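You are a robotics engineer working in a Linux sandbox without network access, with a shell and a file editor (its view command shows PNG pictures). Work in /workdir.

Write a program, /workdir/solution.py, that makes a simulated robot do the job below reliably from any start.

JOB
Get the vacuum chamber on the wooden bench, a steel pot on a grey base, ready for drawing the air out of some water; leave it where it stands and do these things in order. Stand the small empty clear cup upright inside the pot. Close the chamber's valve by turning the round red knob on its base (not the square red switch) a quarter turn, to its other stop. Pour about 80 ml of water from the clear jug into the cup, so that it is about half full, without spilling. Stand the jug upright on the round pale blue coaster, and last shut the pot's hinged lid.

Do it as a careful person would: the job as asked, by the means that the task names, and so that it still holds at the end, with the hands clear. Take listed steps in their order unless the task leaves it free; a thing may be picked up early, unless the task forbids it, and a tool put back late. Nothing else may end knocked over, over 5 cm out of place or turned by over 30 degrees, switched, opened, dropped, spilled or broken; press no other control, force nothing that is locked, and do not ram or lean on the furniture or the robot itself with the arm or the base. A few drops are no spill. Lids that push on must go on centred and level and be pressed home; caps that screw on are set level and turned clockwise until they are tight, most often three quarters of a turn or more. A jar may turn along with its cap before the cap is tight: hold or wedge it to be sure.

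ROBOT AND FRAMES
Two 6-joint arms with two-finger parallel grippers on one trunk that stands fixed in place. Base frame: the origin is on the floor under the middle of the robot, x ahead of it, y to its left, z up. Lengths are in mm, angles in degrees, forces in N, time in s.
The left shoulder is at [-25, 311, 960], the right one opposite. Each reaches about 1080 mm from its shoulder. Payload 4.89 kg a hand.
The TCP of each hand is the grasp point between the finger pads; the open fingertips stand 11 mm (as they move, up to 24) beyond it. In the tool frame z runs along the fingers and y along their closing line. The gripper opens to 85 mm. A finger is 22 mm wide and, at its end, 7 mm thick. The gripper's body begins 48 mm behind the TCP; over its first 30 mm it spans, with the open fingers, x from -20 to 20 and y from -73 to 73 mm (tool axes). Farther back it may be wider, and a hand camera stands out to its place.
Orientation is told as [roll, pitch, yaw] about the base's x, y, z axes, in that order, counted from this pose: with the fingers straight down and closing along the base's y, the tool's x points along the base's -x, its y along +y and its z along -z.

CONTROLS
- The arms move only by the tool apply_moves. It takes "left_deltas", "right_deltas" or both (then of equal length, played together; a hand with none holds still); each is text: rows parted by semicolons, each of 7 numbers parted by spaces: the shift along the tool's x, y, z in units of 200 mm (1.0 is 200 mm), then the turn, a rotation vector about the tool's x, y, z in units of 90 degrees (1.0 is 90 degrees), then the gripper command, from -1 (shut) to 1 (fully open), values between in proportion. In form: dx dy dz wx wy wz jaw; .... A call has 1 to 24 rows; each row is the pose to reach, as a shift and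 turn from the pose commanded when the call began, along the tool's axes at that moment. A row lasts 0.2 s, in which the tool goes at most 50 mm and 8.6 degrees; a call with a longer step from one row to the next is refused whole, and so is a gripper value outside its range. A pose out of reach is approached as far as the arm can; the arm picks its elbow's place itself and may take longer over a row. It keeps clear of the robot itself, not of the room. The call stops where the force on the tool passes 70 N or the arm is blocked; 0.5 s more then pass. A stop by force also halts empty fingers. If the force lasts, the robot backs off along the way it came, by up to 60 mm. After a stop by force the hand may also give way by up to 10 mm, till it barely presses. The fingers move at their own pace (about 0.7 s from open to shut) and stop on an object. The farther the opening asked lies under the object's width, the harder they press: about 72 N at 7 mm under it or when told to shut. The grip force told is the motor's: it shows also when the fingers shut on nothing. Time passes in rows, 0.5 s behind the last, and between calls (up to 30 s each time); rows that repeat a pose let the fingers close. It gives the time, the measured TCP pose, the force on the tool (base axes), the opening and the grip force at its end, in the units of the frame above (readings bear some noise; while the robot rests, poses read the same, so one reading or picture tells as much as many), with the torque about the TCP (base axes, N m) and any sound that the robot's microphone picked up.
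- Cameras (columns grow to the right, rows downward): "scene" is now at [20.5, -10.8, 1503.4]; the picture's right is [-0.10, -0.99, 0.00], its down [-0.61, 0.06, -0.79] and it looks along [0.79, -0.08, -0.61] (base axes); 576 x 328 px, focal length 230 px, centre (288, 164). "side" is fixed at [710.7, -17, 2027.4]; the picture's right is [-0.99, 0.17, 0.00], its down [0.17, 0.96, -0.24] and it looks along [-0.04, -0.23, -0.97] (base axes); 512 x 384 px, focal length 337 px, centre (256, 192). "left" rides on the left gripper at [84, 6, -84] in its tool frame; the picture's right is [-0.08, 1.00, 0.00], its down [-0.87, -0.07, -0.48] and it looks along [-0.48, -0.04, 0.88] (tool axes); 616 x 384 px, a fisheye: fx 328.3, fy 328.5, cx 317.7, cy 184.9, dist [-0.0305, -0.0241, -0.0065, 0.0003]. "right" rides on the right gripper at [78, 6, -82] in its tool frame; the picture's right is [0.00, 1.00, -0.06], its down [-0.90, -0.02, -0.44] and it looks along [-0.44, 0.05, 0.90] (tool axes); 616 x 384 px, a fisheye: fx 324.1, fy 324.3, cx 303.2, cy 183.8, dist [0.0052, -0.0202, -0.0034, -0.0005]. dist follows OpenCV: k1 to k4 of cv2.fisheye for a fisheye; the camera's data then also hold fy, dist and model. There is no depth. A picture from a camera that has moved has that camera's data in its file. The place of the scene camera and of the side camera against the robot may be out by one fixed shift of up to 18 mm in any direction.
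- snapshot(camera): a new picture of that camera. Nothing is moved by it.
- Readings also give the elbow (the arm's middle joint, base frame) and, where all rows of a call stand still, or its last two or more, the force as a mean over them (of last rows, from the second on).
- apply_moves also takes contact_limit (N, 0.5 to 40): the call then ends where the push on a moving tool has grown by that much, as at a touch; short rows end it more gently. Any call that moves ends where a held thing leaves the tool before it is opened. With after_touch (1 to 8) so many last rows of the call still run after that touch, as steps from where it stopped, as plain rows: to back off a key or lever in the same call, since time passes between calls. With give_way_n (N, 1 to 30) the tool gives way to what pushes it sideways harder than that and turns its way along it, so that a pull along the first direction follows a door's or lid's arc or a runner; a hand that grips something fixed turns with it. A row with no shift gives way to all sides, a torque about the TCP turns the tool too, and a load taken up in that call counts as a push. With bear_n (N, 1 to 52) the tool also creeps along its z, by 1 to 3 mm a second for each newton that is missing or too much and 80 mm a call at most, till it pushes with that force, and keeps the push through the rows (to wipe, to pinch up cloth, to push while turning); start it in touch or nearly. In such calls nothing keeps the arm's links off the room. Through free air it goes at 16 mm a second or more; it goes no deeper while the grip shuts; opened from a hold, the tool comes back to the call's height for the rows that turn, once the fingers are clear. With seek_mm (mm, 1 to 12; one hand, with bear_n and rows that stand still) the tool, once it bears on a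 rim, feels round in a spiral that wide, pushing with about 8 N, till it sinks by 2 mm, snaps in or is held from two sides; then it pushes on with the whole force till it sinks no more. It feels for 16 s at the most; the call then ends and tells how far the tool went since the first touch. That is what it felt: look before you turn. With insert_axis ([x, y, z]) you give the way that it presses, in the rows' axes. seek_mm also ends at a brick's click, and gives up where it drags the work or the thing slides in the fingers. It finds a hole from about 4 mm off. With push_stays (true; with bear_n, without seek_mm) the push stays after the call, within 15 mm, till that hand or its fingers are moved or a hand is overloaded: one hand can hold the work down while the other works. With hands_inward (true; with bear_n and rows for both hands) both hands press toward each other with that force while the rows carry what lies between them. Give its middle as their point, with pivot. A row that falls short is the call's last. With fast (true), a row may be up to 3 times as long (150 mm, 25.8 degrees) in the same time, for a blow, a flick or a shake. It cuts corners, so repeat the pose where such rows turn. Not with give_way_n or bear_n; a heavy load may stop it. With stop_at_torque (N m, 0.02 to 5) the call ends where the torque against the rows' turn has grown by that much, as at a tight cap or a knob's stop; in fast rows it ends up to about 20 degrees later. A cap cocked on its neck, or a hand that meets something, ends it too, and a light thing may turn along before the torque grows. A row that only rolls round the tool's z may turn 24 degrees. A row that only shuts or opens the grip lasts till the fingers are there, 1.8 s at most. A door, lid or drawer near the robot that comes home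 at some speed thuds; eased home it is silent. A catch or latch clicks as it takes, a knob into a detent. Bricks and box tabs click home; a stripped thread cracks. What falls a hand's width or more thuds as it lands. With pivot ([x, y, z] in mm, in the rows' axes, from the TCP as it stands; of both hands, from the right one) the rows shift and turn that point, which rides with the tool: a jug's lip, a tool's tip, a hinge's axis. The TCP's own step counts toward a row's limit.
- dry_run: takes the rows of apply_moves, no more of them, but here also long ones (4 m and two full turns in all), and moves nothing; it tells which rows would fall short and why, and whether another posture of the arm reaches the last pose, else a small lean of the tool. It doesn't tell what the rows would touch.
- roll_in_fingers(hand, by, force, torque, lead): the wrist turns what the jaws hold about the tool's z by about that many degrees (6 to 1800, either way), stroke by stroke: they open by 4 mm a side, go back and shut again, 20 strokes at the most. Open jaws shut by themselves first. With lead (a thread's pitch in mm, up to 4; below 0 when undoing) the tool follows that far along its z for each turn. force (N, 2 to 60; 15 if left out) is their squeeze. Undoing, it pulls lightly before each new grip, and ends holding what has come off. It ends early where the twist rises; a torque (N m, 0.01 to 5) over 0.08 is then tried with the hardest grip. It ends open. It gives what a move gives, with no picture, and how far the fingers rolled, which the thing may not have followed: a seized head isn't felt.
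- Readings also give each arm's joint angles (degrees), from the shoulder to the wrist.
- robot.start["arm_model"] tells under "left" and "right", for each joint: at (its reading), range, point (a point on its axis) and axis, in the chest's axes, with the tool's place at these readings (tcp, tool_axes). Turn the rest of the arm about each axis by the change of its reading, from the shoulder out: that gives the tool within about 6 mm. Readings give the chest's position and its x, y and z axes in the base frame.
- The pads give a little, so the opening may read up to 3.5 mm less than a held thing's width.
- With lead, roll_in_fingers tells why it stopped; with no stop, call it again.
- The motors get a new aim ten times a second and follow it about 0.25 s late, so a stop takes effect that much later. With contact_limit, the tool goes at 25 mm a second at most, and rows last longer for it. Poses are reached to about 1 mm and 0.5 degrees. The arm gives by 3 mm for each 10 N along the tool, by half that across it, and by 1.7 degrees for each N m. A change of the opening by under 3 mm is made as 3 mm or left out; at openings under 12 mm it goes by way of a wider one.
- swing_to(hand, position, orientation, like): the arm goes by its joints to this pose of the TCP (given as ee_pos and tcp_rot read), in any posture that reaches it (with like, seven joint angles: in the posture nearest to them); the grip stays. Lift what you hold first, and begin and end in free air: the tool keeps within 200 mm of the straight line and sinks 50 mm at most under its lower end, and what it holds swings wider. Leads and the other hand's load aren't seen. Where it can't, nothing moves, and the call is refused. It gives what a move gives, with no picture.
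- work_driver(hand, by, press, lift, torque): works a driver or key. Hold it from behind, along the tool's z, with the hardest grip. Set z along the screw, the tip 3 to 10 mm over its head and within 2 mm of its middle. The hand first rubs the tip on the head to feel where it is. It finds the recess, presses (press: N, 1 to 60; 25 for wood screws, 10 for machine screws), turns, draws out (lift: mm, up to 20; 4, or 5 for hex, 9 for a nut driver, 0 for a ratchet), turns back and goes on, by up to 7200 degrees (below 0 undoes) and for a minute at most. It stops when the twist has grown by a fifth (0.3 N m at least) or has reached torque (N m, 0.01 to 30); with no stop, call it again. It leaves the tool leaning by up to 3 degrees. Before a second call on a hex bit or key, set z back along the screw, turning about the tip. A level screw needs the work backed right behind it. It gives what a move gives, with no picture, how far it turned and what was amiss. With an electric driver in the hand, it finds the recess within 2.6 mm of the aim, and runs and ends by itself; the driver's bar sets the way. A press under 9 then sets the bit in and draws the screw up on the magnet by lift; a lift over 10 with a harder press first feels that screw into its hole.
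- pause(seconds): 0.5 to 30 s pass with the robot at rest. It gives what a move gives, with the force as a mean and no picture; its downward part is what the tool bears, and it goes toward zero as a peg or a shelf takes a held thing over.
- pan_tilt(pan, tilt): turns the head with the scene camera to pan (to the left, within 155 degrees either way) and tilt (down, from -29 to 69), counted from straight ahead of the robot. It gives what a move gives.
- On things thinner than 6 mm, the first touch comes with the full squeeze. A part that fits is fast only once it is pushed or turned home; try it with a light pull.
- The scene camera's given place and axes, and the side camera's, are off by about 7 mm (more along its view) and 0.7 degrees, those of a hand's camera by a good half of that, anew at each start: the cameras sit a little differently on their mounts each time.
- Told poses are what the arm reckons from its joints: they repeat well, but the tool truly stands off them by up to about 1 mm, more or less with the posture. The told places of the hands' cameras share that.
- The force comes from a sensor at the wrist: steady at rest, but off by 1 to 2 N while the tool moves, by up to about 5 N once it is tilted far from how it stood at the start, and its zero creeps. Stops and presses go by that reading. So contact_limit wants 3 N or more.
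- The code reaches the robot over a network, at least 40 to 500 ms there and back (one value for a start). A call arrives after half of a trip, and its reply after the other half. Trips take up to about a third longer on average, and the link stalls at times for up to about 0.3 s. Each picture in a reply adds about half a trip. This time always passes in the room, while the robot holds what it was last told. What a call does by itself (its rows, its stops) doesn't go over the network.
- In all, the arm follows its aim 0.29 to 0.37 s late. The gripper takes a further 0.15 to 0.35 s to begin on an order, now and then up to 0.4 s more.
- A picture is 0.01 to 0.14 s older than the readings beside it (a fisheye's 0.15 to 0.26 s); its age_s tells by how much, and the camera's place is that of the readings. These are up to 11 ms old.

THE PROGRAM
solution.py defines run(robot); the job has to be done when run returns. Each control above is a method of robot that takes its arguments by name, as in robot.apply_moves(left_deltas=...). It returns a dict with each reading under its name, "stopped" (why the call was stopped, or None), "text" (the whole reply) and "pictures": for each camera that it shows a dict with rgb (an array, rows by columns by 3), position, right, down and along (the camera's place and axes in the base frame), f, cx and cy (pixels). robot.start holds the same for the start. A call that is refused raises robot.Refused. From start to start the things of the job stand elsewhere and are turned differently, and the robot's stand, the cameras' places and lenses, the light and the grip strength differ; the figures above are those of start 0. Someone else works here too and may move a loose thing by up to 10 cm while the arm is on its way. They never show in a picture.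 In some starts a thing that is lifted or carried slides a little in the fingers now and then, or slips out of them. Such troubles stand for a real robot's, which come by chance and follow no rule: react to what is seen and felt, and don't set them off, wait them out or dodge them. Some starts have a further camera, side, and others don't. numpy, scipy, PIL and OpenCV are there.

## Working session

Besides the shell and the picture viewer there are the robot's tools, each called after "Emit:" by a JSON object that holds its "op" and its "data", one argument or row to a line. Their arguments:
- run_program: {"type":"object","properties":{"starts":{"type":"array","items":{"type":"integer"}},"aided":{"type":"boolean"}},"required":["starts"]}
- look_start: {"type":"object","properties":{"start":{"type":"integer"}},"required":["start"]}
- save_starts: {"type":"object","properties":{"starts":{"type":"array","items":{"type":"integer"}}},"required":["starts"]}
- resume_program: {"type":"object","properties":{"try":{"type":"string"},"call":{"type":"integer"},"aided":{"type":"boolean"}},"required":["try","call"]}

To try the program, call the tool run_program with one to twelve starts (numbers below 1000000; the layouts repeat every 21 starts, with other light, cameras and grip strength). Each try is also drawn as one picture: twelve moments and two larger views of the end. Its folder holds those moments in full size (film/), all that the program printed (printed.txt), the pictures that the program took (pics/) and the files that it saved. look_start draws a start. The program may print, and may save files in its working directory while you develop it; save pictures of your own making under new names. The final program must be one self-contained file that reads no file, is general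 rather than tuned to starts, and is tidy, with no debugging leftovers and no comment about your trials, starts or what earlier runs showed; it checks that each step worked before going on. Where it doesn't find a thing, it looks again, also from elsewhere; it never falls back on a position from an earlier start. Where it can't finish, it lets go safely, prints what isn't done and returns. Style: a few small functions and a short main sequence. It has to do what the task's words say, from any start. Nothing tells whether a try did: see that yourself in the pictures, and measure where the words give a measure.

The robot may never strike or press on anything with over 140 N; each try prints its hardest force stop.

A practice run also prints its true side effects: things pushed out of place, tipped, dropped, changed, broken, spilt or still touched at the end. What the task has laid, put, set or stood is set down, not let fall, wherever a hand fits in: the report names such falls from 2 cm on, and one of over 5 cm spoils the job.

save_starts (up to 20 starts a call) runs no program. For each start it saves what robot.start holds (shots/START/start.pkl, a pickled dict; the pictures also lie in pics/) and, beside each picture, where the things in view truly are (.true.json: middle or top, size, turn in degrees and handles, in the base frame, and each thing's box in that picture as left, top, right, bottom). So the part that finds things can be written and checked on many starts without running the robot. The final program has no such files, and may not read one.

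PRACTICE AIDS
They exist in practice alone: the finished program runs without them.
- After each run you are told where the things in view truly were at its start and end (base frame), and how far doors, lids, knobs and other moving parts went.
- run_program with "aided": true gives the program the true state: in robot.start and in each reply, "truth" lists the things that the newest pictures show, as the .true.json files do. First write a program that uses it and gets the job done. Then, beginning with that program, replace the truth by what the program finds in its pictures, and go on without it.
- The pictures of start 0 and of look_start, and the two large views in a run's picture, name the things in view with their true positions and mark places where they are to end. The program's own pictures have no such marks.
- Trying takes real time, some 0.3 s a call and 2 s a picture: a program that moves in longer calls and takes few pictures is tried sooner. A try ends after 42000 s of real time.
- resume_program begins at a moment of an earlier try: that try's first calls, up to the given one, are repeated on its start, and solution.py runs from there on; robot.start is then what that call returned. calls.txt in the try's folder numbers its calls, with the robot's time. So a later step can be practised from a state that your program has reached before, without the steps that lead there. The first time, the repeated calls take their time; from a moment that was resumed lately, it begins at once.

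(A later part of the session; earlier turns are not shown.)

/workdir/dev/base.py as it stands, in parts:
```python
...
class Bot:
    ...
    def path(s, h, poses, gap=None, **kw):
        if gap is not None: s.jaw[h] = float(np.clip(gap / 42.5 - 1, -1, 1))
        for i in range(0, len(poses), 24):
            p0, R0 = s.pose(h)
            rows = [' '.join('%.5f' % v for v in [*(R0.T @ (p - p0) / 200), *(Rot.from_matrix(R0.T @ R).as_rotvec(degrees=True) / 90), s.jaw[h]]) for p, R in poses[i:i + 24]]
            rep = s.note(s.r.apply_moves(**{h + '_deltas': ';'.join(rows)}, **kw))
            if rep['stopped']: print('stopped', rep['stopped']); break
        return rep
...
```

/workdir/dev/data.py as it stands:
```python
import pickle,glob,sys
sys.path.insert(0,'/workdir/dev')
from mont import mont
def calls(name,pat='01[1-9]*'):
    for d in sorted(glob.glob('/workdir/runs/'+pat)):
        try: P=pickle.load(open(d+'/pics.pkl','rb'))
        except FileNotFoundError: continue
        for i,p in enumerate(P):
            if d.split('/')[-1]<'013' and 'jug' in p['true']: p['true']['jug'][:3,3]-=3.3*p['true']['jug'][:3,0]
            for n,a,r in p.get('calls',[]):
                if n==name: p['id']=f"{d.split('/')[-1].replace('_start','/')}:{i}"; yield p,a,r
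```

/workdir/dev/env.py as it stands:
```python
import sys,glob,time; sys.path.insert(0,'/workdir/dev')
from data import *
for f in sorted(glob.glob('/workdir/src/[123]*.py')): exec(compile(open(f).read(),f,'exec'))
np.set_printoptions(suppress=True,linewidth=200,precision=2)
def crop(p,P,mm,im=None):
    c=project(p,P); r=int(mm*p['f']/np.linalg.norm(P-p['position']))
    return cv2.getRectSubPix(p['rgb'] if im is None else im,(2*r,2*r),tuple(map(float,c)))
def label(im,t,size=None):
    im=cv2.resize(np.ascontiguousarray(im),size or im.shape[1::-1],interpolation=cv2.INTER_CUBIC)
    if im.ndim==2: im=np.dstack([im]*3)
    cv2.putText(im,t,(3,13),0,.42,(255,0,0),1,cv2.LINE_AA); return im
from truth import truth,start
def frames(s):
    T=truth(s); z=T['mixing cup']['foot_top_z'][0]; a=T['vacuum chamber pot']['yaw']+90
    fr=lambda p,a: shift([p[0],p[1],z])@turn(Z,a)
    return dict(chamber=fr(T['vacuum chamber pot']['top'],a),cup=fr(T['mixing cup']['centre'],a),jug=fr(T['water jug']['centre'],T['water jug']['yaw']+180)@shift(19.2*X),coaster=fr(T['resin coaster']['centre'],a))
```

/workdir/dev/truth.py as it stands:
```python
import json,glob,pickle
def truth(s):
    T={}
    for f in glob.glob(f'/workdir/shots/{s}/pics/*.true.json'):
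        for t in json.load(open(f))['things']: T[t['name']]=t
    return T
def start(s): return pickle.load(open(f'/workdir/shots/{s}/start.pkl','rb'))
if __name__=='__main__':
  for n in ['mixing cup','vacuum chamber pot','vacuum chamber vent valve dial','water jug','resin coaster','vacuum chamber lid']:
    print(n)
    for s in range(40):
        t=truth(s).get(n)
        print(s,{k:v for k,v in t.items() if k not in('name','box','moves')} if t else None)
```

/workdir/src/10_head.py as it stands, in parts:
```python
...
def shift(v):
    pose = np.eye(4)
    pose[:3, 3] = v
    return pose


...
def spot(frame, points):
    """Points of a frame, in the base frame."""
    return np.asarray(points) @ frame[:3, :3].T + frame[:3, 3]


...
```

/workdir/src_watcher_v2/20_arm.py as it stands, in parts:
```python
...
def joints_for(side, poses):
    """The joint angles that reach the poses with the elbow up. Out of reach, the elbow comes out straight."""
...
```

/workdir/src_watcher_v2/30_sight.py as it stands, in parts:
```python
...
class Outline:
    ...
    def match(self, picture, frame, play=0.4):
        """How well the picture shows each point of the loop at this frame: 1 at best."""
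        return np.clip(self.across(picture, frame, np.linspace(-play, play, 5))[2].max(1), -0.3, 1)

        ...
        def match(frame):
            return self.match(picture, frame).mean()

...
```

Emit:
{"op": "run_program", "data": {
  "starts": [0,2,14,16,18,29],
  "aided": true
}}

```text
start 0: the program ran to its end; ended at 676 s after 246 calls; force stops 0; side effects: bench jug tipped; spilled 280 ml or g; bench jug was dropped, not set down; something was spilt; picture: runs/018_start0/film.png
truly, at the start (base frame, mm): mixing cup middle [718.0, -675.0, 837.0], turned -37.0 degrees; vacuum chamber pot top [780.0, -223.0, 858.0], turned -91.0 degrees; vacuum chamber vent valve dial middle [659.0, -289.0, 827.0], turned to 90.0 degrees (shut 0.0, open 90.0); water jug middle [756.0, 139.0, 886.0], turned 168.0 degrees; resin coaster middle [682.0, -49.0, 806.0], turned -96.0 degrees; vacuum chamber lid middle [879.0, -225.0, 1050.0], turned to 95.0 degrees (shut 0.0, open 95.0)
truly, at the end (base frame, mm): mixing cup middle [778.0, -223.0, 893.0], turned -36.0 degrees; vacuum chamber pot top [780.0, -223.0, 858.0], turned -91.0 degrees; vacuum chamber vent valve dial middle [659.0, -289.0, 827.0], turned to 0.0 degrees (shut 0.0, open 90.0); water jug middle [845.0, 168.0, 843.0], turned -66.0 degrees; resin coaster middle [682.0, -49.0, 806.0], turned -96.0 degrees; vacuum chamber lid middle [879.0, -225.0, 1050.0], turned to 95.0 degrees (shut 0.0, open 95.0)
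truly, parts that move: vacuum chamber vent valve dial turns from 0 (shut) to 90 (open) degrees: 90 at the start, -0 to 90 on the way, 0 at the end; vacuum chamber lid turns from 0 (shut) to 95 (open) degrees: 95 at the start, 95 to 95 on the way, 95 at the end; vacuum chamber pump switch turns from 0 (shut) to 44 (open) degrees: -0 at the start, -0 to -0 on the way, -0 at the end; switch opener lever turns from 60 (shut) to 0 (open) degrees: 60 at the start, 60 to 60 on the way, 60 at the end; brass tip cleaner wool slides from 0 (shut) to 9 (open) mm: -0 at the start, -0 to -0 on the way, -0 at the end; vacuum chamber gauge needle turns from 0 (shut) to 245 (open) degrees: -0 at the start, -0 to -0 on the way, -0 at the end; test keyboard control key slides from 0 (shut) to 4 (open) mm: -0 at the start, -0 to -0 on the way, -0 at the end; test keyboard system key slides from 0 (shut) to 4 (open) mm: -0 at the start, -0 to -0 on the way, -0 at the end
stand_jug: the jug is nowhere to be seen standing upright
stand_jug: the jug is nowhere to be seen standing upright
stand_jug: the jug is nowhere to be seen standing upright
stand_jug: the jug is nowhere to be seen standing upright
Not done: stand jug, shut lid
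camera errors [[-4.5, -3.6, 8.7], [-0.2, -2.1, 1.9]]

start 2: the program ran to its end; ended at 441 s after 166 calls; force stops 0; side effects: none; picture: runs/018_start2/film.png
truly, at the start (base frame, mm): mixing cup middle [796.0, -436.0, 838.0], turned -45.0 degrees; vacuum chamber pot top [740.0, 16.0, 859.0], turned -88.0 degrees; vacuum chamber vent valve dial middle [622.0, -55.0, 828.0], turned to 90.0 degrees (shut 0.0, open 90.0); water jug middle [638.0, 353.0, 887.0], turned 144.0 degrees; resin coaster middle [711.0, 188.0, 807.0], turned 171.0 degrees; vacuum chamber lid middle [839.0, 19.0, 1052.0], turned to 95.0 degrees (shut 0.0, open 95.0)
truly, at the end (base frame, mm): mixing cup middle [740.0, 17.0, 894.0], turned -50.0 degrees; vacuum chamber pot top [740.0, 18.0, 859.0], turned -89.0 degrees; vacuum chamber vent valve dial middle [621.0, -52.0, 828.0], turned to 0.0 degrees (shut 0.0, open 90.0); water jug middle [722.0, 211.0, 895.0], turned 90.0 degrees; resin coaster middle [711.0, 188.0, 807.0], turned 171.0 degrees; vacuum chamber lid middle [738.0, 18.0, 961.0], turned to -0.0 degrees (shut 0.0, open 95.0)
truly, parts that move: vacuum chamber vent valve dial turns from 0 (shut) to 90 (open) degrees: 90 at the start, -0 to 90 on the way, 0 at the end; vacuum chamber lid turns from 0 (shut) to 95 (open) degrees: 95 at the start, -0 to 95 on the way, -0 at the end; vacuum chamber pump switch turns from 0 (shut) to 44 (open) degrees: -0 at the start, -0 to -0 on the way, -0 at the end; switch opener lever turns from 60 (shut) to 0 (open) degrees: 60 at the start, 60 to 60 on the way, 60 at the end; printed case brass insert slides from 0 (shut) to 4 (open) mm: 0 at the start, 0 to 0 on the way, 0 at the end; test keyboard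 control key slides from 0 (shut) to 4 (open) mm: -0 at the start, -0 to -0 on the way, -0 at the end; test keyboard shift key slides from 0 (shut) to 4 (open) mm: -0 at the start, -0 to -0 on the way, -0 at the end; test keyboard caps key slides from 0 (shut) to 4 (open) mm: -0 at the start, -0 to -0 on the way, -0 at the end
All done.
camera errors [[-1.0, 2.6, -0.0], [-1.8, -4.0, 2.0]]

start 14: the program ran to its end; ended at 1259 s after 511 calls; force stops 0; side effects: none; picture: runs/018_start14/film.png
truly, at the start (base frame, mm): mixing cup middle [488.0, -430.0, 831.0], turned 15.0 degrees; vacuum chamber pot top [373.0, 2.0, 851.0], turned -88.0 degrees; vacuum chamber vent valve dial middle [255.0, -70.0, 820.0], turned to 90.0 degrees (shut 0.0, open 90.0); water jug middle [385.0, 422.0, 879.0], turned 93.0 degrees; resin coaster middle [256.0, 233.0, 799.0], turned -178.0 degrees; vacuum chamber lid middle [472.0, 5.0, 1044.0], turned to 95.0 degrees (shut 0.0, open 95.0); switch opener lever middle [541.0, 388.0, 1011.0], turned to 60.0 degrees (shut 60.0, open 0.0)
truly, at the end (base frame, mm): mixing cup middle [373.0, 2.0, 887.0], turned 19.0 degrees; vacuum chamber pot top [372.0, 2.0, 851.0], turned -89.0 degrees; vacuum chamber vent valve dial middle [254.0, -69.0, 820.0], turned to 0.0 degrees (shut 0.0, open 90.0); water jug middle [373.0, 388.0, 879.0], turned -145.0 degrees; resin coaster middle [256.0, 233.0, 799.0], turned -178.0 degrees; vacuum chamber lid middle [472.0, 5.0, 1044.0], turned to 95.0 degrees (shut 0.0, open 95.0); switch opener lever middle [541.0, 388.0, 1011.0], turned to 60.0 degrees (shut 60.0, open 0.0)
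truly, parts that move: vacuum chamber vent valve dial turns from 0 (shut) to 90 (open) degrees: 90 at the start, -0 to 90 on the way, 0 at the end; vacuum chamber lid turns from 0 (shut) to 95 (open) degrees: 95 at the start, 95 to 95 on the way, 95 at the end; switch opener lever turns from 60 (shut) to 0 (open) degrees: 60 at the start, 60 to 60 on the way, 60 at the end; vacuum chamber pump switch turns from 0 (shut) to 44 (open) degrees: -0 at the start, -0 to -0 on the way, -0 at the end; switch force tester probe slides from 0 (shut) to 46 (open) mm: 0 at the start, 0 to 0 on the way, 0 at the end; test keyboard control key slides from 0 (shut) to 4 (open) mm: -0 at the start, -0 to -0 on the way, -0 at the end; test keyboard system key slides from 0 (shut) to 4 (open) mm: -0 at the start, -0 to -0 on the way, -0 at the end; test keyboard shift key slides from 0 (shut) to 4 (open) mm: -0 at the start, -0 to -0 on the way, -0 at the end
pour_water: the left hand fell short of its aim
stand_jug: the jug does not stay where it is seen
stand_jug: the jug does not stay where it is seen
stand_jug: the jug does not stay where it is seen
stand_jug: the jug does not stay where it is seen
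Not done: stand jug, shut lid
camera errors [[-0.2, 0.7, 4.9], [-0.4, -3.8, 3.2]]

start 16: the program ran to its end; ended at 683 s after 238 calls; force stops 0; side effects: bench jug tipped; spilled 296 ml or g; dull coaster was pushed out of place; bench jug was dropped, not set down; something was spilt; picture: runs/018_start16/film.png
truly, at the start (base frame, mm): mixing cup middle [516.0, -378.0, 835.0], turned -97.0 degrees; vacuum chamber pot top [597.0, 63.0, 856.0], turned -89.0 degrees; vacuum chamber vent valve dial middle [478.0, -8.0, 825.0], turned to 90.0 degrees (shut 0.0, open 90.0); water jug middle [496.0, 424.0, 884.0], turned 13.0 degrees; resin coaster middle [487.0, 242.0, 804.0], turned -106.0 degrees; vacuum chamber lid middle [691.0, 65.0, 1049.0], turned to 92.3 degrees (shut 0.0, open 95.0)
truly, at the end (base frame, mm): mixing cup middle [595.0, 63.0, 891.0], turned -98.0 degrees; vacuum chamber pot top [596.0, 63.0, 856.0], turned -89.0 degrees; vacuum chamber vent valve dial middle [477.0, -7.0, 825.0], turned to 0.0 degrees (shut 0.0, open 90.0); water jug middle [3.0, 482.0, 38.0], turned -27.0 degrees; resin coaster middle [552.0, 244.0, 804.0], turned -101.0 degrees; vacuum chamber lid middle [692.0, 65.0, 1049.0], turned to 92.8 degrees (shut 0.0, open 95.0)
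truly, parts that move: vacuum chamber vent valve dial turns from 0 (shut) to 90 (open) degrees: 90 at the start, -0 to 90 on the way, 0 at the end; vacuum chamber lid turns from 0 (shut) to 95 (open) degrees: 92.3 at the start, 92.3 to 92.8 on the way, 92.8 at the end; vacuum chamber pump switch turns from 0 (shut) to 44 (open) degrees: -0 at the start, -0 to -0 on the way, -0 at the end; switch opener lever turns from 60 (shut) to 0 (open) degrees: 60 at the start, 60 to 60 on the way, 60 at the end; test keyboard control key slides from 0 (shut) to 4 (open) mm: -0 at the start, -0 to -0 on the way, -0 at the end; test keyboard system key slides from 0 (shut) to 4 (open) mm: -0 at the start, -0 to -0 on the way, -0 at the end; test keyboard shift key slides from 0 (shut) to 4 (open) mm: -0 at the start, -0 to -0 on the way, -0 at the end; test keyboard alt key slides from 0 (shut) to 4 (open) mm: -0 at the start, -0 to -0 on the way, -0 at the end
stand_jug: the jug is nowhere to be seen standing upright
stand_jug: the jug is nowhere to be seen standing upright
stand_jug: the jug is nowhere to be seen standing upright
stand_jug: the jug is nowhere to be seen standing upright
Not done: stand jug, shut lid
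camera errors [[-6.6, 0.6, 4.4], [1.0, -0.9, 0.5]]

start 18: the program ran to its end; ended at 462 s after 163 calls; force stops 0; side effects: none; picture: runs/018_start18/film.png
truly, at the start (base frame, mm): mixing cup middle [639.0, -362.0, 842.0], turned 1.0 degrees; vacuum chamber pot top [762.0, 60.0, 862.0], turned -91.0 degrees; vacuum chamber vent valve dial middle [641.0, -6.0, 831.0], turned to 90.0 degrees (shut 0.0, open 90.0); water jug middle [687.0, 431.0, 890.0], turned -125.0 degrees; resin coaster middle [657.0, 225.0, 810.0], turned 101.0 degrees; vacuum chamber lid middle [852.0, 58.0, 1056.0], turned to 89.0 degrees (shut 0.0, open 95.0)
truly, at the end (base frame, mm): mixing cup middle [770.0, 59.0, 898.0], turned 3.0 degrees; vacuum chamber pot top [762.0, 60.0, 862.0], turned -91.0 degrees; vacuum chamber vent valve dial middle [641.0, -6.0, 831.0], turned to 0.0 degrees (shut 0.0, open 90.0); water jug middle [650.0, 203.0, 898.0], turned -121.0 degrees; resin coaster middle [657.0, 225.0, 810.0], turned 101.0 degrees; vacuum chamber lid middle [760.0, 60.0, 965.0], turned to -0.0 degrees (shut 0.0, open 95.0)
truly, parts that move: vacuum chamber vent valve dial turns from 0 (shut) to 90 (open) degrees: 90 at the start, -0 to 90 on the way, 0 at the end; vacuum chamber lid turns from 0 (shut) to 95 (open) degrees: 89 at the start, -0 to 89 on the way, -0 at the end; vacuum chamber pump switch turns from 0 (shut) to 44 (open) degrees: -0 at the start, -0 to -0 on the way, -0 at the end; switch opener lever turns from 60 (shut) to 0 (open) degrees: 60 at the start, 60 to 60 on the way, 60 at the end; brass tip cleaner wool slides from 0 (shut) to 9 (open) mm: -0 at the start, -0 to -0 on the way, -0 at the end; printed case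 brass insert slides from 0 (shut) to 4 (open) mm: 0 at the start, 0 to 0 on the way, 0 at the end; test keyboard control key slides from 0 (shut) to 4 (open) mm: -0 at the start, -0 to -0 on the way, -0 at the end; test keyboard system key slides from 0 (shut) to 4 (open) mm: -0 at the start, -0 to -0 on the way, -0 at the end
All done.
camera errors [[1.7, -3.2, -3.1], [-3.9, 2.5, -6.1]]

start 29: the program ran to its end; ended at 1047 s after 434 calls; force stops 0; side effects: bench jug was dropped, not set down; picture: runs/018_start29/film.png
truly, at the start (base frame, mm): mixing cup middle [455.0, -433.0, 830.0], turned 46.0 degrees; vacuum chamber pot top [427.0, 16.0, 851.0], turned -84.0 degrees; vacuum chamber vent valve dial middle [315.0, -64.0, 820.0], turned to 90.0 degrees (shut 0.0, open 90.0); water jug middle [414.0, 371.0, 879.0], turned 83.0 degrees; resin coaster middle [325.0, 206.0, 799.0], turned -116.0 degrees; vacuum chamber lid middle [526.0, 26.0, 1044.0], turned to 95.0 degrees (shut 0.0, open 95.0); switch opener lever middle [621.0, 393.0, 1011.0], turned to 60.0 degrees (shut 60.0, open 0.0)
truly, at the end (base frame, mm): mixing cup middle [429.0, 14.0, 886.0], turned 42.0 degrees; vacuum chamber pot top [427.0, 16.0, 851.0], turned -84.0 degrees; vacuum chamber vent valve dial middle [315.0, -64.0, 820.0], turned to 0.0 degrees (shut 0.0, open 90.0); water jug middle [336.0, 325.0, 879.0], turned 171.0 degrees; resin coaster middle [325.0, 206.0, 799.0], turned -116.0 degrees; vacuum chamber lid middle [526.0, 26.0, 1044.0], turned to 95.0 degrees (shut 0.0, open 95.0); switch opener lever middle [621.0, 393.0, 1011.0], turned to 60.0 degrees (shut 60.0, open 0.0)
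truly, parts that move: vacuum chamber vent valve dial turns from 0 (shut) to 90 (open) degrees: 90 at the start, -0 to 90 on the way, 0 at the end; vacuum chamber lid turns from 0 (shut) to 95 (open) degrees: 95 at the start, 95 to 95 on the way, 95 at the end; switch opener lever turns from 60 (shut) to 0 (open) degrees: 60 at the start, 60 to 60 on the way, 60 at the end; vacuum chamber pump switch turns from 0 (shut) to 44 (open) degrees: -0 at the start, -0 to -0 on the way, -0 at the end; test keyboard control key slides from 0 (shut) to 4 (open) mm: -0 at the start, -0 to -0 on the way, -0 at the end; test keyboard system key slides from 0 (shut) to 4 (open) mm: -0 at the start, -0 to -0 on the way, -0 at the end; test keyboard alt key slides from 0 (shut) to 4 (open) mm: -0 at the start, -0 to -0 on the way, -0 at the end; test keyboard shift key slides from 0 (shut) to 4 (open) mm: -0 at the start, -0 to -0 on the way, -0 at the end
stand_jug: the jug does not stay where it is seen
stand_jug: the jug does not stay where it is seen
stand_jug: the jug does not stay where it is seen
stand_jug: the jug does not stay where it is seen
Not done: stand jug, shut lid
camera errors [[-0.9, 1.2, -5.5], [-1.6, -2.5, 5.8]]
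```

```bash
cd /workdir; cat > dev/lg.sh <<'EOF'
#!/bin/bash
# lg.sh run from to
awk -v a=$2 -v b=$3 '/^[0-9]/{n=$1} n>=a+0 && n<=b+0' runs/$1/log.txt | grep -v " snapshot .*pic[0-9]* *$" | sed "s/'stopped in row \([0-9]*\) ([a-z]* hand)': /STOP\1 /; s/the force on the tool changed by as much as was asked[^}]*/touch/; s/{'camera': //; s/'contact_limit': /cl/; s/ ([0-9]*s)//; s/\.[0-9]\([],]\)/\1/g; s/, /,/g; s/pour_water>//; s/  */ /g" | cut -c1-${4:-200} | head -${5:-60}
EOF
for s in 0 2 14 16 18 29; do echo $s $(grep water_in_cup runs/018_start$s/log.txt | awk '{print $2}'); done; n=$(grep -m1 "pour_water>take>travel" runs/018_start0/log.txt | cut -d' ' -f1); dev/lg.sh 018_start0 $n $((n+10)) 170;  n=$(grep "fill_cup" runs/018_start0/log.txt | tail -1| cut -d' ' -f1); dev/lg.sh 018_start0 $((n-1)) $((n+12)) 170
```

```text
0 0.0 0.0 0.0 0.0 0.0 0.0 0.0 65.7 100.7
2 0.0 0.0 0.0 0.0 0.0 0.0 41.7 80.9
14 0.0 0.0 0.0 0.0 0.0 7.0 48.1 84.5
16 0.0 0.0 0.0 0.0 0.0 14.2 54.5 79.7
18 0.0 0.0 0.0 0.0 0.0 0.0 44.9 79.7
29 0.0 0.0 0.0 0.0 0.0 0.0 44.9 93.2
77 t=197.7 take>travel>travel r [385,-518,1338] [0,0,-40] F[-0,-0,0] gap 85.1/0.0 
78 t=201.2 take>travel l [568,324,1282] [-7,-11,-55] F[-0,0,1] gap 85.1/0.1 
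79 t=204.3 take>travel l [775,159,1061] [0,-20,-102] F[-0,0,1] gap 85.1/0.1 
 find_jug [776,137,804,-12,94] 0.0s
81 t=207.8 take>approach l {cl6} [785,188,1004] [-0,-46,-102] F[-1,0,0] gap 85.1/0.0 
82 t=211.8 take>approach l {cl6} [793,214,951] [1,-70,-103] F[-2,1,-0] gap 85.1/0.0 
 find_jug None 0.0s
84 t=214.3 take>approach l {cl6} [785,178,937] [-0,-70,-102] F[-3,2,-0] gap 85.1/0.1 
 find_jug None 0.0s
86 t=217.0 take>approach l {cl6} [776,138,922] [-0,-70,-102] F[-2,2,-0] gap 85.1/0.0 
87 t=219.1 take>grasp>set_gap l [776,138,923] [-0,-70,-102] F[-2,2,-0] gap 82.8/69.7 jug=([757,139,886],169,0)
144 t=384.3 fill_cup>picture snapshot 'left'} pic30 jug=([642,-277,1081],-130,44)
 water_in_cup 100.7 0.0s
145 t=388.0 fill_cup>tip l [715,-272,1049] [-70,-41,12] F[-4,2,-6] gap 80.5/65.2 jug=([692,-313,1033],-123,46)
146 t=392.5 carry l {cl18} [735,-220,1089] [-71,-41,13] F[-4,2,-7] gap 80.5/65.9 jug=([712,-261,1072],-123,46)
147 t=396.8 carry l {cl18} [765,-136,1088] [-71,-41,12] F[-4,1,-7] gap 80.5/65.1 jug=([742,-177,1072],-123,46)
148 t=401.1 carry l {cl18} [798,-52,1089] [-71,-41,12] F[-4,2,-7] gap 80.5/65.2 jug=([775,-93,1073],-123,46)
149 t=405.4 carry l {cl18} [819,10,1070] [-67,-47,9] F[-4,2,-6] gap 80.5/65.4 jug=([798,-29,1048],-125,40)
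150 t=409.7 carry l {cl18} [807,2,982] [-28,-67,-24] F[-4,2,-6] gap 80.5/65.0 jug=([797,-27,943],-129,12)
151 t=414.0 carry l {cl18} [750,-22,953] [-0,-70,-50] F[-4,3,-7] gap 80.5/65.4 jug=([746,-47,911],-130,3)
152 t=418.3 carry l {cl18} [682,-47,942] [-0,-69,-51] F[-4,2,-7] gap 80.5/65.4 jug=([677,-72,899],-129,3)
153 t=420.4 set_down l {cl13} [681,-47,939] [-0,-69,-51] F[-3,2,-3] gap 80.5/65.2 {STOP7 'touch} jug=([677,-72,896],-129,2)
154 t=421.7 set_down>release>set_gap l [682,-47,938] [0,-69,-52] F[-4,2,-4] gap 85.1/0.2 jug=([674,-73,895],-136,1)
155 t=425.6 set_down>release l [647,-3,955] [1,-69,-52] F[-4,2,-8] gap 85.1/0.1 jug=([628,-46,907],-180,15)
156 t=430.5 stand_jug>locate>sight>look>travel>travel l [749,329,1191] [-13,-38,0] F[-2,2,1] gap 85.1/0.1 {'heard': 'thud'} jug=([845,168,843],-66,94)
157 t=433.5 stand_jug>locate>sight>look>travel>travel l [385,517,1341] [0,-0,39] F[0,-0,1] gap 85.1/0.1 
```

```bash
cd /workdir && for s in 2 18; do python3 - <<EOF
import re,collections
T=collections.Counter()
for l in open('runs/018_start$s/log.txt'):
    m=re.match(r'\d+ t=\S+ \((\d+)s\) (\S*)',l)
    if m: T['fill' if 'fill_cup' in l else m[2].split('>')[0]]+=int(m[1])
print(dict(T))
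EOF
done
for s in 16 2 18; do n=$(grep "fill_cup" runs/018_start$s/log.txt | tail -1| cut -d' ' -f1); grep "pour_water>take>grasp" runs/018_start$s/log.txt | cut -d' ' -f6- | tail -1;  dev/lg.sh 018_start$s $n $((n+16)) 170 | grep -B1 "set_down"; done
```

```text
{'survey': 67, 'stand_cup': 81, 'close_valve': 96, 'pour_water': 150, 'fill': 1240, 'stand_jug': 42, 'shut_lid': 49, 'clear_hands': 9}
{'survey': 71, 'stand_cup': 84, 'close_valve': 78, 'pour_water': 200, 'fill': 1346, 'stand_jug': 25, 'shut_lid': 43, 'clear_hands': 10}
 [476.5, 424.0, 919.4] [0.1, -69.9, -78.0] F[-1.5, -1.9, 0.7] gap 83.5/69.1  
150 t=456.4 carry l {cl18} [487,243,940] [0,-69,-89] F[-1,-2,-6] gap 78.9/67.7 jug=([507,232,897],6,5)
151 t=458.3 set_down l {cl13} [487,244,939] [-0,-70,-88] F[-1,-2,-3] gap 78.9/67.6 {STOP5 'touch} jug=([507,232,896],6,5)
152 t=460.0 set_down>release>set_gap l [487,244,939] [-0,-70,-88] F[-0,-1,-1] gap 85.3/0.0 jug=([510,233,896],2,4)
153 t=464.4 set_down>release l [486,299,955] [-1,-69,-88] F[-1,-2,-3] gap 85.3/0.0 jug=([516,276,902],35,12)
 [651.2, 338.7, 924.5] [0.3, -70.0, 56.2] F[0.5, 4.4, -1.0] gap 83.2/45.5  
145 t=381.0 carry r {cl18} [710,188,944] [-0,-69,12] F[-0,2,-10] gap 80.0/41.3 jug=([723,210,899],89,1)
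146 t=383.2 set_down r {cl13} [710,188,940] [-2,-70,13] F[-0,2,-7] gap 80.0/41.6 {STOP8 'touch} jug=([723,210,895],89,0)
147 t=384.5 set_down>release>set_gap r [710,187,940] [-1,-69,12] F[-0,1,-7] gap 85.2/0.1 jug=([722,211,895],90,0)
148 t=388.4 set_down>release r [655,176,958] [-0,-70,12] F[-0,2,-4] gap 85.2/0.0 
 [695.5, 449.8, 926.2] [-1.2, -70.2, -34.5] F[-2.9, -2.3, -4.7] gap 83.2/30.0   jug=([688, 432, 891], -124.0, 0)
146 t=409.7 carry l {cl18} [656,226,946] [-0,-70,-41] F[-0,0,-11] gap 80.5/27.1 jug=([653,203,903],-119,1)
147 t=411.8 set_down l {cl13} [656,226,943] [0,-70,-42] F[-1,0,-7] gap 80.5/26.6 {STOP7 'touch} jug=([653,203,899],-119,1) coaster=([657,225,811],101,0)
148 t=412.9 set_down>release>set_gap l [656,225,942] [0,-70,-41] F[-0,-0,-8] gap 85.1/0.1 jug=([651,202,899],-119,1) coaster=([657,225,810],101,0)
149 t=416.9 set_down>release l [614,263,959] [-0,-70,-41] F[-0,-0,-5] gap 85.1/0.0 jug=([650,203,898],-121,0)
```

```bash
cd /workdir && n=$(grep -m1 "pour_water>move_jug" runs/018_start14/log.txt | cut -d' ' -f1); dev/lg.sh 018_start14 $n $((n+17)) 150 | sed 's/move_jug>//'; n=$(grep "fill_cup" runs/018_start14/log.txt | tail -1| cut -d' ' -f1); dev/lg.sh 018_start14 $((n+4)) $((n+8)) 330;  n=$(grep -m1 "stand_jug>move_jug>take>approach" runs/018_start14/log.txt | cut -d' ' -f1); dev/lg.sh 018_start14 $((n-1)) $((n+8)) 150
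```

```text
75 t=191.5 take>travel l [386,391,1057] [0,0,-57] F[-0,0,-0] gap 85.1/0.1 
 find_jug [386,403,797,-86,79] 0.0s
77 t=195.8 take>approach l {cl6} [369,428,997] [-0,-0,-57] F[-0,0,-0] gap 85.1/0.0 
 find_jug [385,404,797,-86,90] 0.0s
79 t=198.9 take>approach l {cl6} [369,430,947] [-0,-0,-56] F[-0,0,-0] gap 85.1/0.0 
 find_jug [385,404,797,-86,51] 0.0s
81 t=201.5 take>approach l {cl6} [385,403,947] [0,0,-56] F[-0,0,-0] gap 85.1/0.1 
82 t=203.7 take>grasp>set_gap l [385,403,947] [0,0,-56] F[0,0,-0] gap 79.1/32.6 jug=([384,422,880],93,0)
83 t=207.7 carry l {cl18} [386,404,971] [0,0,-28] F[-0,-0,-8] gap 79.1/33.1 jug=([376,420,904],121,0)
84 t=211.5 carry l {cl18} [386,403,971] [0,0,10] F[-0,0,-9] gap 79.1/32.9 jug=([368,410,904],160,0)
85 t=215.4 carry l {cl18} [386,404,960] [0,0,43] F[-0,0,-8] gap 79.1/32.1 jug=([368,400,893],-167,0)
86 t=218.4 set_down l {cl13} [386,403,947] [0,0,43] F[-0,-0,2] gap 79.1/32.8 jug=([368,400,880],-167,0)
87 t=219.7 set_down l {cl13} [386,404,946] [0,0,43] F[-0,0,-6] gap 79.1/32.0 {STOP3 'touch} jug=([368,401,880],-167,0)
88 t=221.1 set_down>release>set_gap l [385,405,946] [0,0,44] F[-0,0,-0] gap 85.1/0.1 jug=([367,402,879],-167,0)
89 t=225.2 set_down>release l [386,405,1003] [0,0,43] F[-0,-0,-0] gap 85.1/0.0 
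90 t=228.5 locate>sight>look>travel l [398,412,1210] [-0,14,59] F[-0,0,-0] gap 85.1/0.1 
 find_jug [386,405,796,12,100] 0.2s
92 t=234.0 locate>sight>look>travel l [418,407,1071] [0,15,15] F[0,1,-0] gap 85.1/0.0 
161 t=435.8 carry l {cl18} [404,228,1050] [-62,-50,-17] F[-1,-1,-5] gap 80.7/28.1 jug=([367,215,1027],-149,36)
162 t=440.0 carry l {cl18} [391,223,967] [-19,-68,-54] F[-2,-1,-5] gap 80.7/27.7 jug=([369,214,928],-151,10)
163 t=444.3 carry l {cl18} [326,227,946] [1,-70,-91] F[-1,-1,-6] gap 80.7/27.7 jug=([306,225,905],-168,5)
164 t=446.9 carry l {cl18} [284,231,950] [0,-69,-101] F[-0,-0,-5] gap 80.7/28.0 {'left hand out of reach,approached as far as the arm can': "row 9 (row 9: the arm would meet the robot's body; short by 4.0 mm and 1.0 degrees)"} jug=([265,233,909],-179,6)
165 t=451.5 clear_hands>put_back>carry l {cl18} [291,141,983] [-42,-67,-50] F[-0,-0,-6] gap 80.7/28.3 jug=([261,138,949],-169,17)
191 t=535.8 stand_jug>move_jug>take>travel r [380,384,1055] [-0,-15,36] F[0,-0,0] gap 85.1/0.1 
 find_jug [388,398,797,36,77] 0.0s
193 t=540.4 stand_jug>move_jug>take>approach r {cl6} [364,382,997] [0,-15,36] F[0,-0,-0] gap 85.1/0.0 
 find_jug [387,398,797,35,81] 0.0s
195 t=543.5 stand_jug>move_jug>take>approach r {cl6} [363,381,947] [0,-15,36] F[0,0,-0] gap 85.1/0.0 
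 find_jug None 0.0s
197 t=546.3 stand_jug>move_jug>take>approach r [380,383,1055] [0,-15,36] F[-0,-0,-0] gap 85.1/0.0 
198 t=550.7 stand_jug>move_jug>take>locate>sight>look>travel>travel r [576,-35,1259] [-1,-9,10] F[0,-0,0] gap 85.1/0.1 
199 t=554.3 stand_jug>move_jug>take>locate>sight>look>travel>travel r [382,-515,1341] [0,-0,-40] F[-0,-0,0] gap 85.1/0.1 
200 t=556.6 stand_jug>move_jug>take>locate>sight>look>travel l [402,396,1209] [0,15,15] F[0,1,0] gap 85.1/0.0 
```

```bash
cd /workdir && cat > dev/ih.py <<'EOF'
"""true place of the TCP in the jug's frame, from the log"""
from env import *
import re
for run in sys.argv[1:]:
    out=[]
    for l in open(f'/workdir/runs/{run}/log.txt'):
        m=re.match(r'(\d+) t=(\S+) \S+ (\S+) ([lr]) .*?(\[.*?\]) (\[.*?\]) F\[.*?\] gap (\S+)/(\S+) .*jug=(\(.*?\))',l)
        if m and float(m[8])>8:
            T=shift(eval(m[5])); T[:3,:3]=Rotation.from_euler('xyz',eval(m[6]),degrees=True).as_matrix()*[-1,1,-1]
            c,yaw,tilt=eval(m[9]); p=spot(np.linalg.inv(T),np.array(c,float))
            if 'grasp' in m[3] or not out: p0=p; out.append('\n')
            out.append(f"{m[1]}{m[3].split('>')[-1][0]}:{m[7]}({p[0]-p0[0]:.0f},{p[1]-p0[1]:.0f},{p[2]-p0[2]:.0f})")
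    print(run,' '.join(out))
EOF
cd dev; python3 ih.py 018_start0 018_start2 018_start18 018_start16
```

```text
018_start0 
 87s:82.8(0,0,0) 88c:82.8(1,-0,-0) 89c:82.8(-0,0,0) 90c:82.8(0,-0,0) 91c:82.8(1,-0,0) 92c:82.8(0,0,0) 93c:82.8(-0,-0,1) 94c:82.8(0,-1,0) 95f:82.8(1,0,0) 97t:82.8(0,0,0) 98t:82.8(-0,-0,1) 100t:82.8(0,-1,1) 101f:82.8(0,-1,0) 103t:82.1(1,-0,3) 104t:82.1(1,-0,4) 106t:82.1(2,-1,4) 107f:80.7(2,-0,8) 109t:80.7(1,-0,8) 110t:80.7(1,-1,8) 112t:80.7(2,-1,8) 113f:80.7(2,-1,8) 115t:80.7(2,-0,8) 116t:80.7(1,-1,8) 118t:80.7(2,-0,9) 119f:80.7(2,0,8) 121t:80.7(2,-0,8) 122t:80.7(1,-0,9) 124t:80.7(1,-0,8) 125f:80.7(2,-0,8) 127t:80.7(1,-1,8) 128t:80.7(1,-0,8) 130t:80.7(2,-0,8) 131f:80.7(1,0,8) 133t:80.7(2,-0,9) 134t:80.7(1,-1,9) 136t:80.7(2,-0,9) 137f:80.7(2,-0,9) 139t:80.5(2,-1,13) 140t:80.5(1,-0,13) 142t:80.5(2,-1,14) 143f:80.5(2,-0,14) 145t:80.5(1,-1,13) 146c:80.5(2,-0,13) 147c:80.5(2,-0,13) 148c:80.5(1,-1,13) 149c:80.5(2,0,14) 150c:80.5(2,-0,13) 151c:80.5(1,0,14) 152c:80.5(2,-0,13) 153s:80.5(2,-0,13)
018_start2 
 92c:83.2(0,0,0) 93c:83.2(-1,-0,-0) 94c:82.0(1,-0,2) 95c:82.0(2,-1,2) 96c:82.0(2,-1,4) 97f:82.0(2,-1,3) 99t:82.0(2,-1,3) 100t:81.6(2,-0,4) 102t:81.6(1,-1,4) 103f:81.6(1,-1,5) 105t:81.6(1,-1,4) 106t:81.6(2,-1,5) 108t:81.6(2,-1,4) 109f:81.6(1,-1,5) 111t:80.8(3,-1,6) 112t:80.8(3,-1,6) 114t:80.8(3,-1,6) 115f:80.4(3,0,10) 117t:80.4(4,-0,10) 118t:80.4(3,-1,10) 120t:80.4(3,-0,10) 121f:80.4(3,-1,10) 123t:80.4(2,-0,14) 124t:80.4(2,-1,15) 126t:80.4(2,-1,15) 127f:80.4(2,-0,14) 129t:80.4(2,-1,15) 130t:80.4(2,-0,14) 132t:80.4(2,-1,14) 133f:80.4(1,-0,15) 135t:80.4(2,0,14) 136t:80.4(2,-0,15) 138t:80.4(2,0,15) 139f:80.4(2,-0,14) 141t:80.4(2,-1,15) 142c:80.4(2,-1,15) 143c:80.4(2,-0,15) 144c:80.4(2,-0,15) 145c:80.0(3,-0,15) 146s:80.0(3,-0,14)
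018_start18 
 86s:83.2(0,0,0) 87c:83.2(0,-1,0) 88c:83.2(0,-1,0) 89c:83.2(0,-1,-0) 90c:83.2(1,-0,0) 91c:83.2(1,-1,0) 92c:83.2(1,-1,-0) 93c:83.2(1,-1,1) 94c:83.2(1,-0,0) 95f:83.2(-1,-1,3) 97t:83.2(-1,-1,2) 98t:83.2(-1,-1,3) 100t:83.2(-0,-1,2) 101f:83.2(-0,-0,2) 103t:83.2(-1,0,3) 104t:83.2(-1,-1,2) 106t:83.2(-1,-0,2) 107f:83.2(-0,-0,2) 109t:83.2(-1,-1,3) 110t:83.2(-0,-1,3) 112t:83.2(-0,-0,3) 113f:82.8(1,-1,3) 115t:82.8(2,-1,3) 116t:82.8(1,-1,2) 118t:82.8(1,-1,3) 119f:81.5(2,-2,5) 121t:80.8(4,-0,6) 122t:80.8(3,-1,6) 124t:80.8(3,-0,7) 125f:80.5(3,-1,11) 127t:80.5(3,-1,11) 128t:80.5(4,-1,11) 130t:80.5(4,-1,11) 131f:80.5(4,-0,11) 133t:80.5(3,-1,11) 134t:80.5(4,-0,11) 136t:80.5(4,-0,12) 137f:80.5(3,-0,11) 139t:80.5(4,-1,11) 140c:80.5(3,0,11) 141c:80.5(4,-1,11) 142c:80.5(4,-0,11) 143c:80.5(3,-1,10) 144c:80.5(3,-0,10) 145c:80.5(3,0,11) 146c:80.5(4,-1,11) 147s:80.5(5,-1,11)
018_start16 
 95c:83.5(0,0,0) 96c:83.5(8,4,-1) 97c:83.5(7,3,-2) 98c:83.2(8,2,-1) 99c:83.2(8,3,-1) 100c:83.2(7,3,-1) 101f:80.9(6,1,1) 103t:80.9(6,2,1) 104t:80.9(6,2,1) 106t:80.9(6,2,1) 107f:80.9(6,1,1) 109t:80.9(6,1,0) 110t:80.9(6,2,1) 112t:80.9(6,2,1) 113f:80.9(7,1,1) 115t:80.9(6,2,1) 116t:80.9(7,1,1) 118t:80.9(6,1,1) 119f:80.9(7,1,1) 121t:80.9(7,1,1) 122t:80.9(6,1,0) 124t:80.9(6,1,1) 125f:78.9(5,1,9) 127t:78.9(5,1,9) 128t:78.9(4,1,10) 130t:78.9(5,2,9) 131f:78.9(4,2,9) 133t:78.9(4,1,9) 134t:78.9(4,1,9) 136t:78.9(5,2,10) 137f:78.9(5,1,9) 139t:78.9(5,1,10) 140t:78.9(4,1,9) 142t:78.9(5,1,9) 143f:78.9(4,2,9) 145t:78.9(4,1,10) 146c:78.9(4,1,9) 147c:78.9(4,1,10) 148c:78.9(4,1,9) 149c:78.9(4,2,9) 150c:78.9(5,1,10) 151s:78.9(4,1,10)
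```

```bash
cd /workdir && python3 - <<'EOF'
import sys; sys.path.insert(0,'dev')
from env import *
P=pickle.load(open('runs/018_start0/pics.pkl','rb'))
A=[i for i,p in enumerate(P) if 'pour_water>take>approach' in p['tag']]; F=[i for i,p in enumerate(P) if 'fill_cup' in p['tag']]
ims=[label(P[i]['rgb'],str(i)) for i in (A[1],A[2],F[0],F[-1])]
cv2.imwrite('dev/a.png',np.vstack([np.hstack(ims[:2]),np.hstack(ims[2:])])[:,:,::-1])
EOF
```

```text
(no output)
```

View /workdir/dev/a.png

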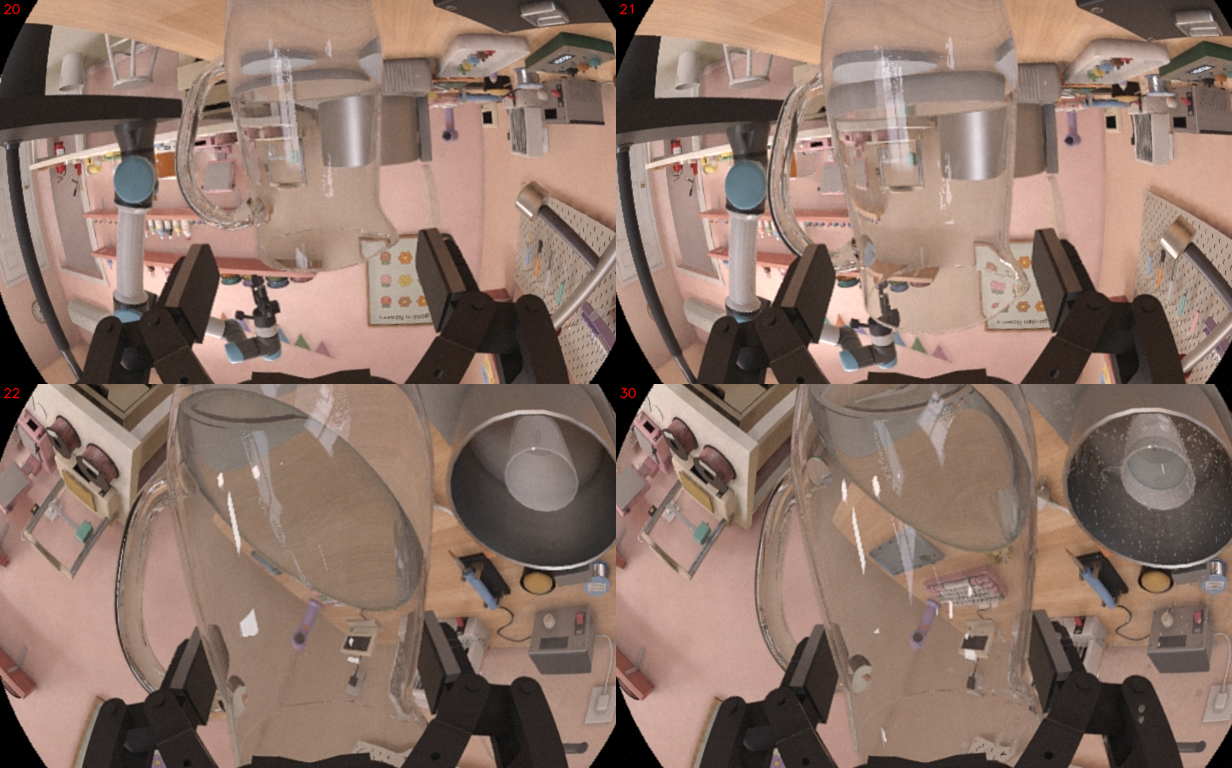

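```bash
cd /workdir && grep "^16[345] " runs/018_start14/log.txt | cut -c1-150; cd dev; python3 - <<'EOF'
from env import *
def P(p,r):
    T=shift(p); T[:3,:3]=Rotation.from_euler('xyz',r,degrees=True).as_matrix()*[-1,1,-1]; return T
print(joints_for(-1,np.array([P([326,227,946],[1,-70,-91]),P([284,231,950],[0,-69.5,-101]),P([256,233,935],[0,-70,-108])])))
EOF
cd ..; grep -n "jug=\|cup=" runs/013_start22/log.txt | head -2 | cut -c1-160; dev/lg.sh 013_start22 24 30 120; grep "tool\|thud" runs/018_start29/log.txt | cut -c1-250 | head -3; python3 dev/ih.py 018_start29 | cut -c1-420; grep -h "truly\|drop" runs/018_start29/printed.txt | head -3 | cut -c1-200
```

```text
163 t=444.3 (8s) pour_water>carry l {'contact_limit': 18} [326.0, 227.7, 946.8] [1.6, -70.0, -91.1] F[-1.0, -1.1, -6.5] gap 80.7/27.7   jug=([306, 225
164 t=446.9 (6s) pour_water>carry l {'contact_limit': 18} [284.9, 231.1, 950.9] [0.8, -69.2, -101.9] F[-0.6, -0.4, -5.8] gap 80.7/28.0 {'left hand out
165 t=451.5 (10s) clear_hands>put_back>carry l {'contact_limit': 18} [291.4, 141.6, 983.7] [-42.7, -67.4, -50.5] F[-0.8, -0.3, -6.6] gap 80.7/28.3   j
[[ -37.38  -16.15  146.49   71.31   41.64 -156.2 ]
 [ -36.98  -16.11  144.65   65.25   51.17 -162.49]
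 [ -36.29  -13.37  145.8    66.57   56.74 -166.19]]
53:39 t=98.2 (3s) stand_cup>take>grasp>set_gap r  [683.1, -343.4, 866.5] [-0.2, -0.1, 90.6] F[-0.1, 0.0, 0.8] gap 65.3/35.5   cup=([683, -344, 844], -102.0, 0)
54:40 t=99.2 (2s) stand_cup>carry r  [683.0, -343.5, 879.5] [-0.2, -0.1, 90.6] F[-0.3, 0.3, -0.9] gap 65.3/35.2   cup=([683, -344, 857], -102.0, 0)
24 t=62.2 survey>locate>sight>look>travel l [694,311,1083] [0,15,44] F[-0,-0,-0] gap 85.2/0.1 
 find_jug [667,293,808,1,100] 0.2s
26 t=67.4 stand_cup>locate>sight>look>travel>travel l [384,517,1339] [0,0,40] F[-0,-0,0] gap 85.2/0.0 
27 t=71.2 stand_cup>locate>sight>look>travel r [715,-530,1122] [-0,14,-75] F[-0,0,0] gap 85.2/0.0 
 find_cup None 0.2s
29 t=75.5 stand_cup>locate>sight>look>travel r [709,-471,1112] [-0,30,-90] F[-1,1,-0] gap 85.2/0.0 
 find_cup [683,-343,807,0,98] 0.2s
39 t=94.4 (2s) stand_cup>set_down r {'contact_limit': 5.0} [429.4, 15.2, 910.4] [0.4, 0.2, 66.0] F[0.0, -0.1, 0.2] gap 64.0/31.6 {'stopped in row 4 (right hand)': 'the force on the tool changed by as much as was asked; the commanded pose now lies on 
87 t=207.4 (2s) pour_water>move_jug>set_down l {'contact_limit': 13} [412.3, 353.5, 946.2] [-0.2, 0.3, 42.7] F[0.2, 0.3, -5.7] gap 79.2/77.2 {'stopped in row 3 (left hand)': 'the force on the tool changed by as much as was asked; the commanded pose n
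162 t=420.1 (4s) pour_water>set_down l {'contact_limit': 13} [326.4, 205.6, 931.3] [0.2, -69.7, -104.4] F[-0.4, 0.1, -5.4] gap 80.7/72.4 {'stopped in row 5 (left hand)': 'the force on the tool changed by as much as was asked; the commanded pose now l
018_start29 
 82s:79.2(0,0,0) 83c:79.2(-0,1,-1) 84c:79.2(0,1,-1) 85c:79.2(1,2,-0) 86s:79.2(1,2,-0) 104c:83.6(18,-29,-52) 105c:83.6(17,-28,-52) 106c:83.6(18,-28,-52) 107c:83.6(18,-28,-52) 108c:83.6(18,-28,-52) 109c:83.6(18,-28,-52) 110c:83.6(18,-29,-53) 111f:82.7(20,-27,-51) 113t:82.7(21,-28,-52) 114t:82.7(20,-28,-52) 116t:82.7(21,-27,-51) 117f:82.7(20,-28,-51) 119t:82.7(20,-28,-51) 120t:82.7(20,-27,-52) 122t:82.7(20,-28,-52) 123f
```

```bash
cd /workdir && dev/lg.sh 018_start29 161 166 170; dev/lg.sh 013_start22 31 38 120; grep "cup=" runs/012_start22/log.txt | head -2 | cut -c1-170; python3 - <<'EOF'
import sys; sys.path.insert(0,'dev')
from env import *
print(frames(22)['cup'][:3,3])
P=pickle.load(open('runs/013_start22/pics.pkl','rb'))
print([(i,p['truth']['mixing cup']['centre'][:2]) for i,p in enumerate(P[:13]) if i in (0,8,9,10,11,12)])
import os; print(sorted(os.listdir('runs/018_start14/film')))
EOF
grep "mixing\|cup=" runs/013_start22/log.txt | head -1 | cut -c1-100
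```

```text
161 t=418.5 carry l {cl18} [326,205,934] [0,-69,-104] F[-0,-0,-7] gap 80.7/72.7 jug=([307,211,894],175,6)
162 t=420.1 set_down l {cl13} [326,205,931] [0,-69,-104] F[-0,0,-5] gap 80.7/72.4 {STOP5 'touch} jug=([307,211,891],175,5) coaster=([325,205,799],-116,0)
163 t=421.2 set_down>release>set_gap l [326,205,930] [0,-69,-104] F[0,0,-3] gap 85.1/0.0 jug=([305,213,890],179,4)
164 t=425.1 set_down>release l [340,260,948] [0,-69,-104] F[-0,-0,-8] gap 85.6/1.1 jug=([319,264,905],179,5) coaster=([325,206,799],-116,0)
165 t=430.6 stand_jug>locate>sight>look>travel l [312,197,1210] [-0,15,-135] F[0,0,0] gap 85.1/0.1 jug=([336,325,879],171,0)
 find_jug [357,322,794,-9,99] 0.2s
31 t=79.3 stand_cup>locate>sight>look>travel r [677,-401,973] [0,29,-90] F[-1,0,0] gap 85.2/0.0 
 find_cup [682,-343,807,0,100] 0.2s
33 t=85.3 stand_cup>take>travel r [650,-488,1043] [11,-2,10] F[0,0,-0] gap 85.2/0.1 
34 t=88.9 stand_cup>take>travel r [683,-343,966] [0,0,90] F[-0,-0,-0] gap 85.2/0.1 
 find_cup [682,-343,807,0,97] 0.0s
36 t=93.2 stand_cup>take>approach r {cl6} [683,-343,908] [0,0,90] F[-0,-0,0] gap 85.2/0.0 
 find_cup [682,-343,807,0,100] 0.0s
38 t=96.0 stand_cup>take>approach r {cl6} [683,-342,866] [-0,-0,90] F[-0,0,0] gap 85.2/0.0 
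34 t=72.5 (2s) stand_cup>take r  [681.6, -344.9, 917.9] [0.3, 0.0, 91.8] F[0.0, 0.0, 0.5] gap 85.2/0.1   cup=([643, -389, 844], -103.0, 0)
48 t=107.0 (8s) stand_cup>carry r  [675.2, -324.0, 1057.8] [-0.3, -0.1, 46.8] F[-0.2, -0.1, -0.1] gap 64.1/27.4   cup=([675, -324, 1033], -105.0, 1)
[ 682. -344.  809.]
[(0, [682.0, -344.0]), (8, [682.0, -344.0]), (9, [682.0, -344.0]), (10, [682.0, -344.0]), (11, [682.0, -344.0]), (12, [682.0, -344.0])]
['00_0s.png', '01_37s.png', '02_90s.png', '03_135s.png', '04_191s.png', '05_301s.png', '06_422s.png', '07_657s.png', '08_771s.png', '09_903s.png', '10_1121s.png', '11_1259s.png']
39 t=98.2 (3s) stand_cup>take>grasp>set_gap r  [683.1, -343.4, 866.5] [-0.2, -0.1, 90.6] F[-0.1, 0.0
```

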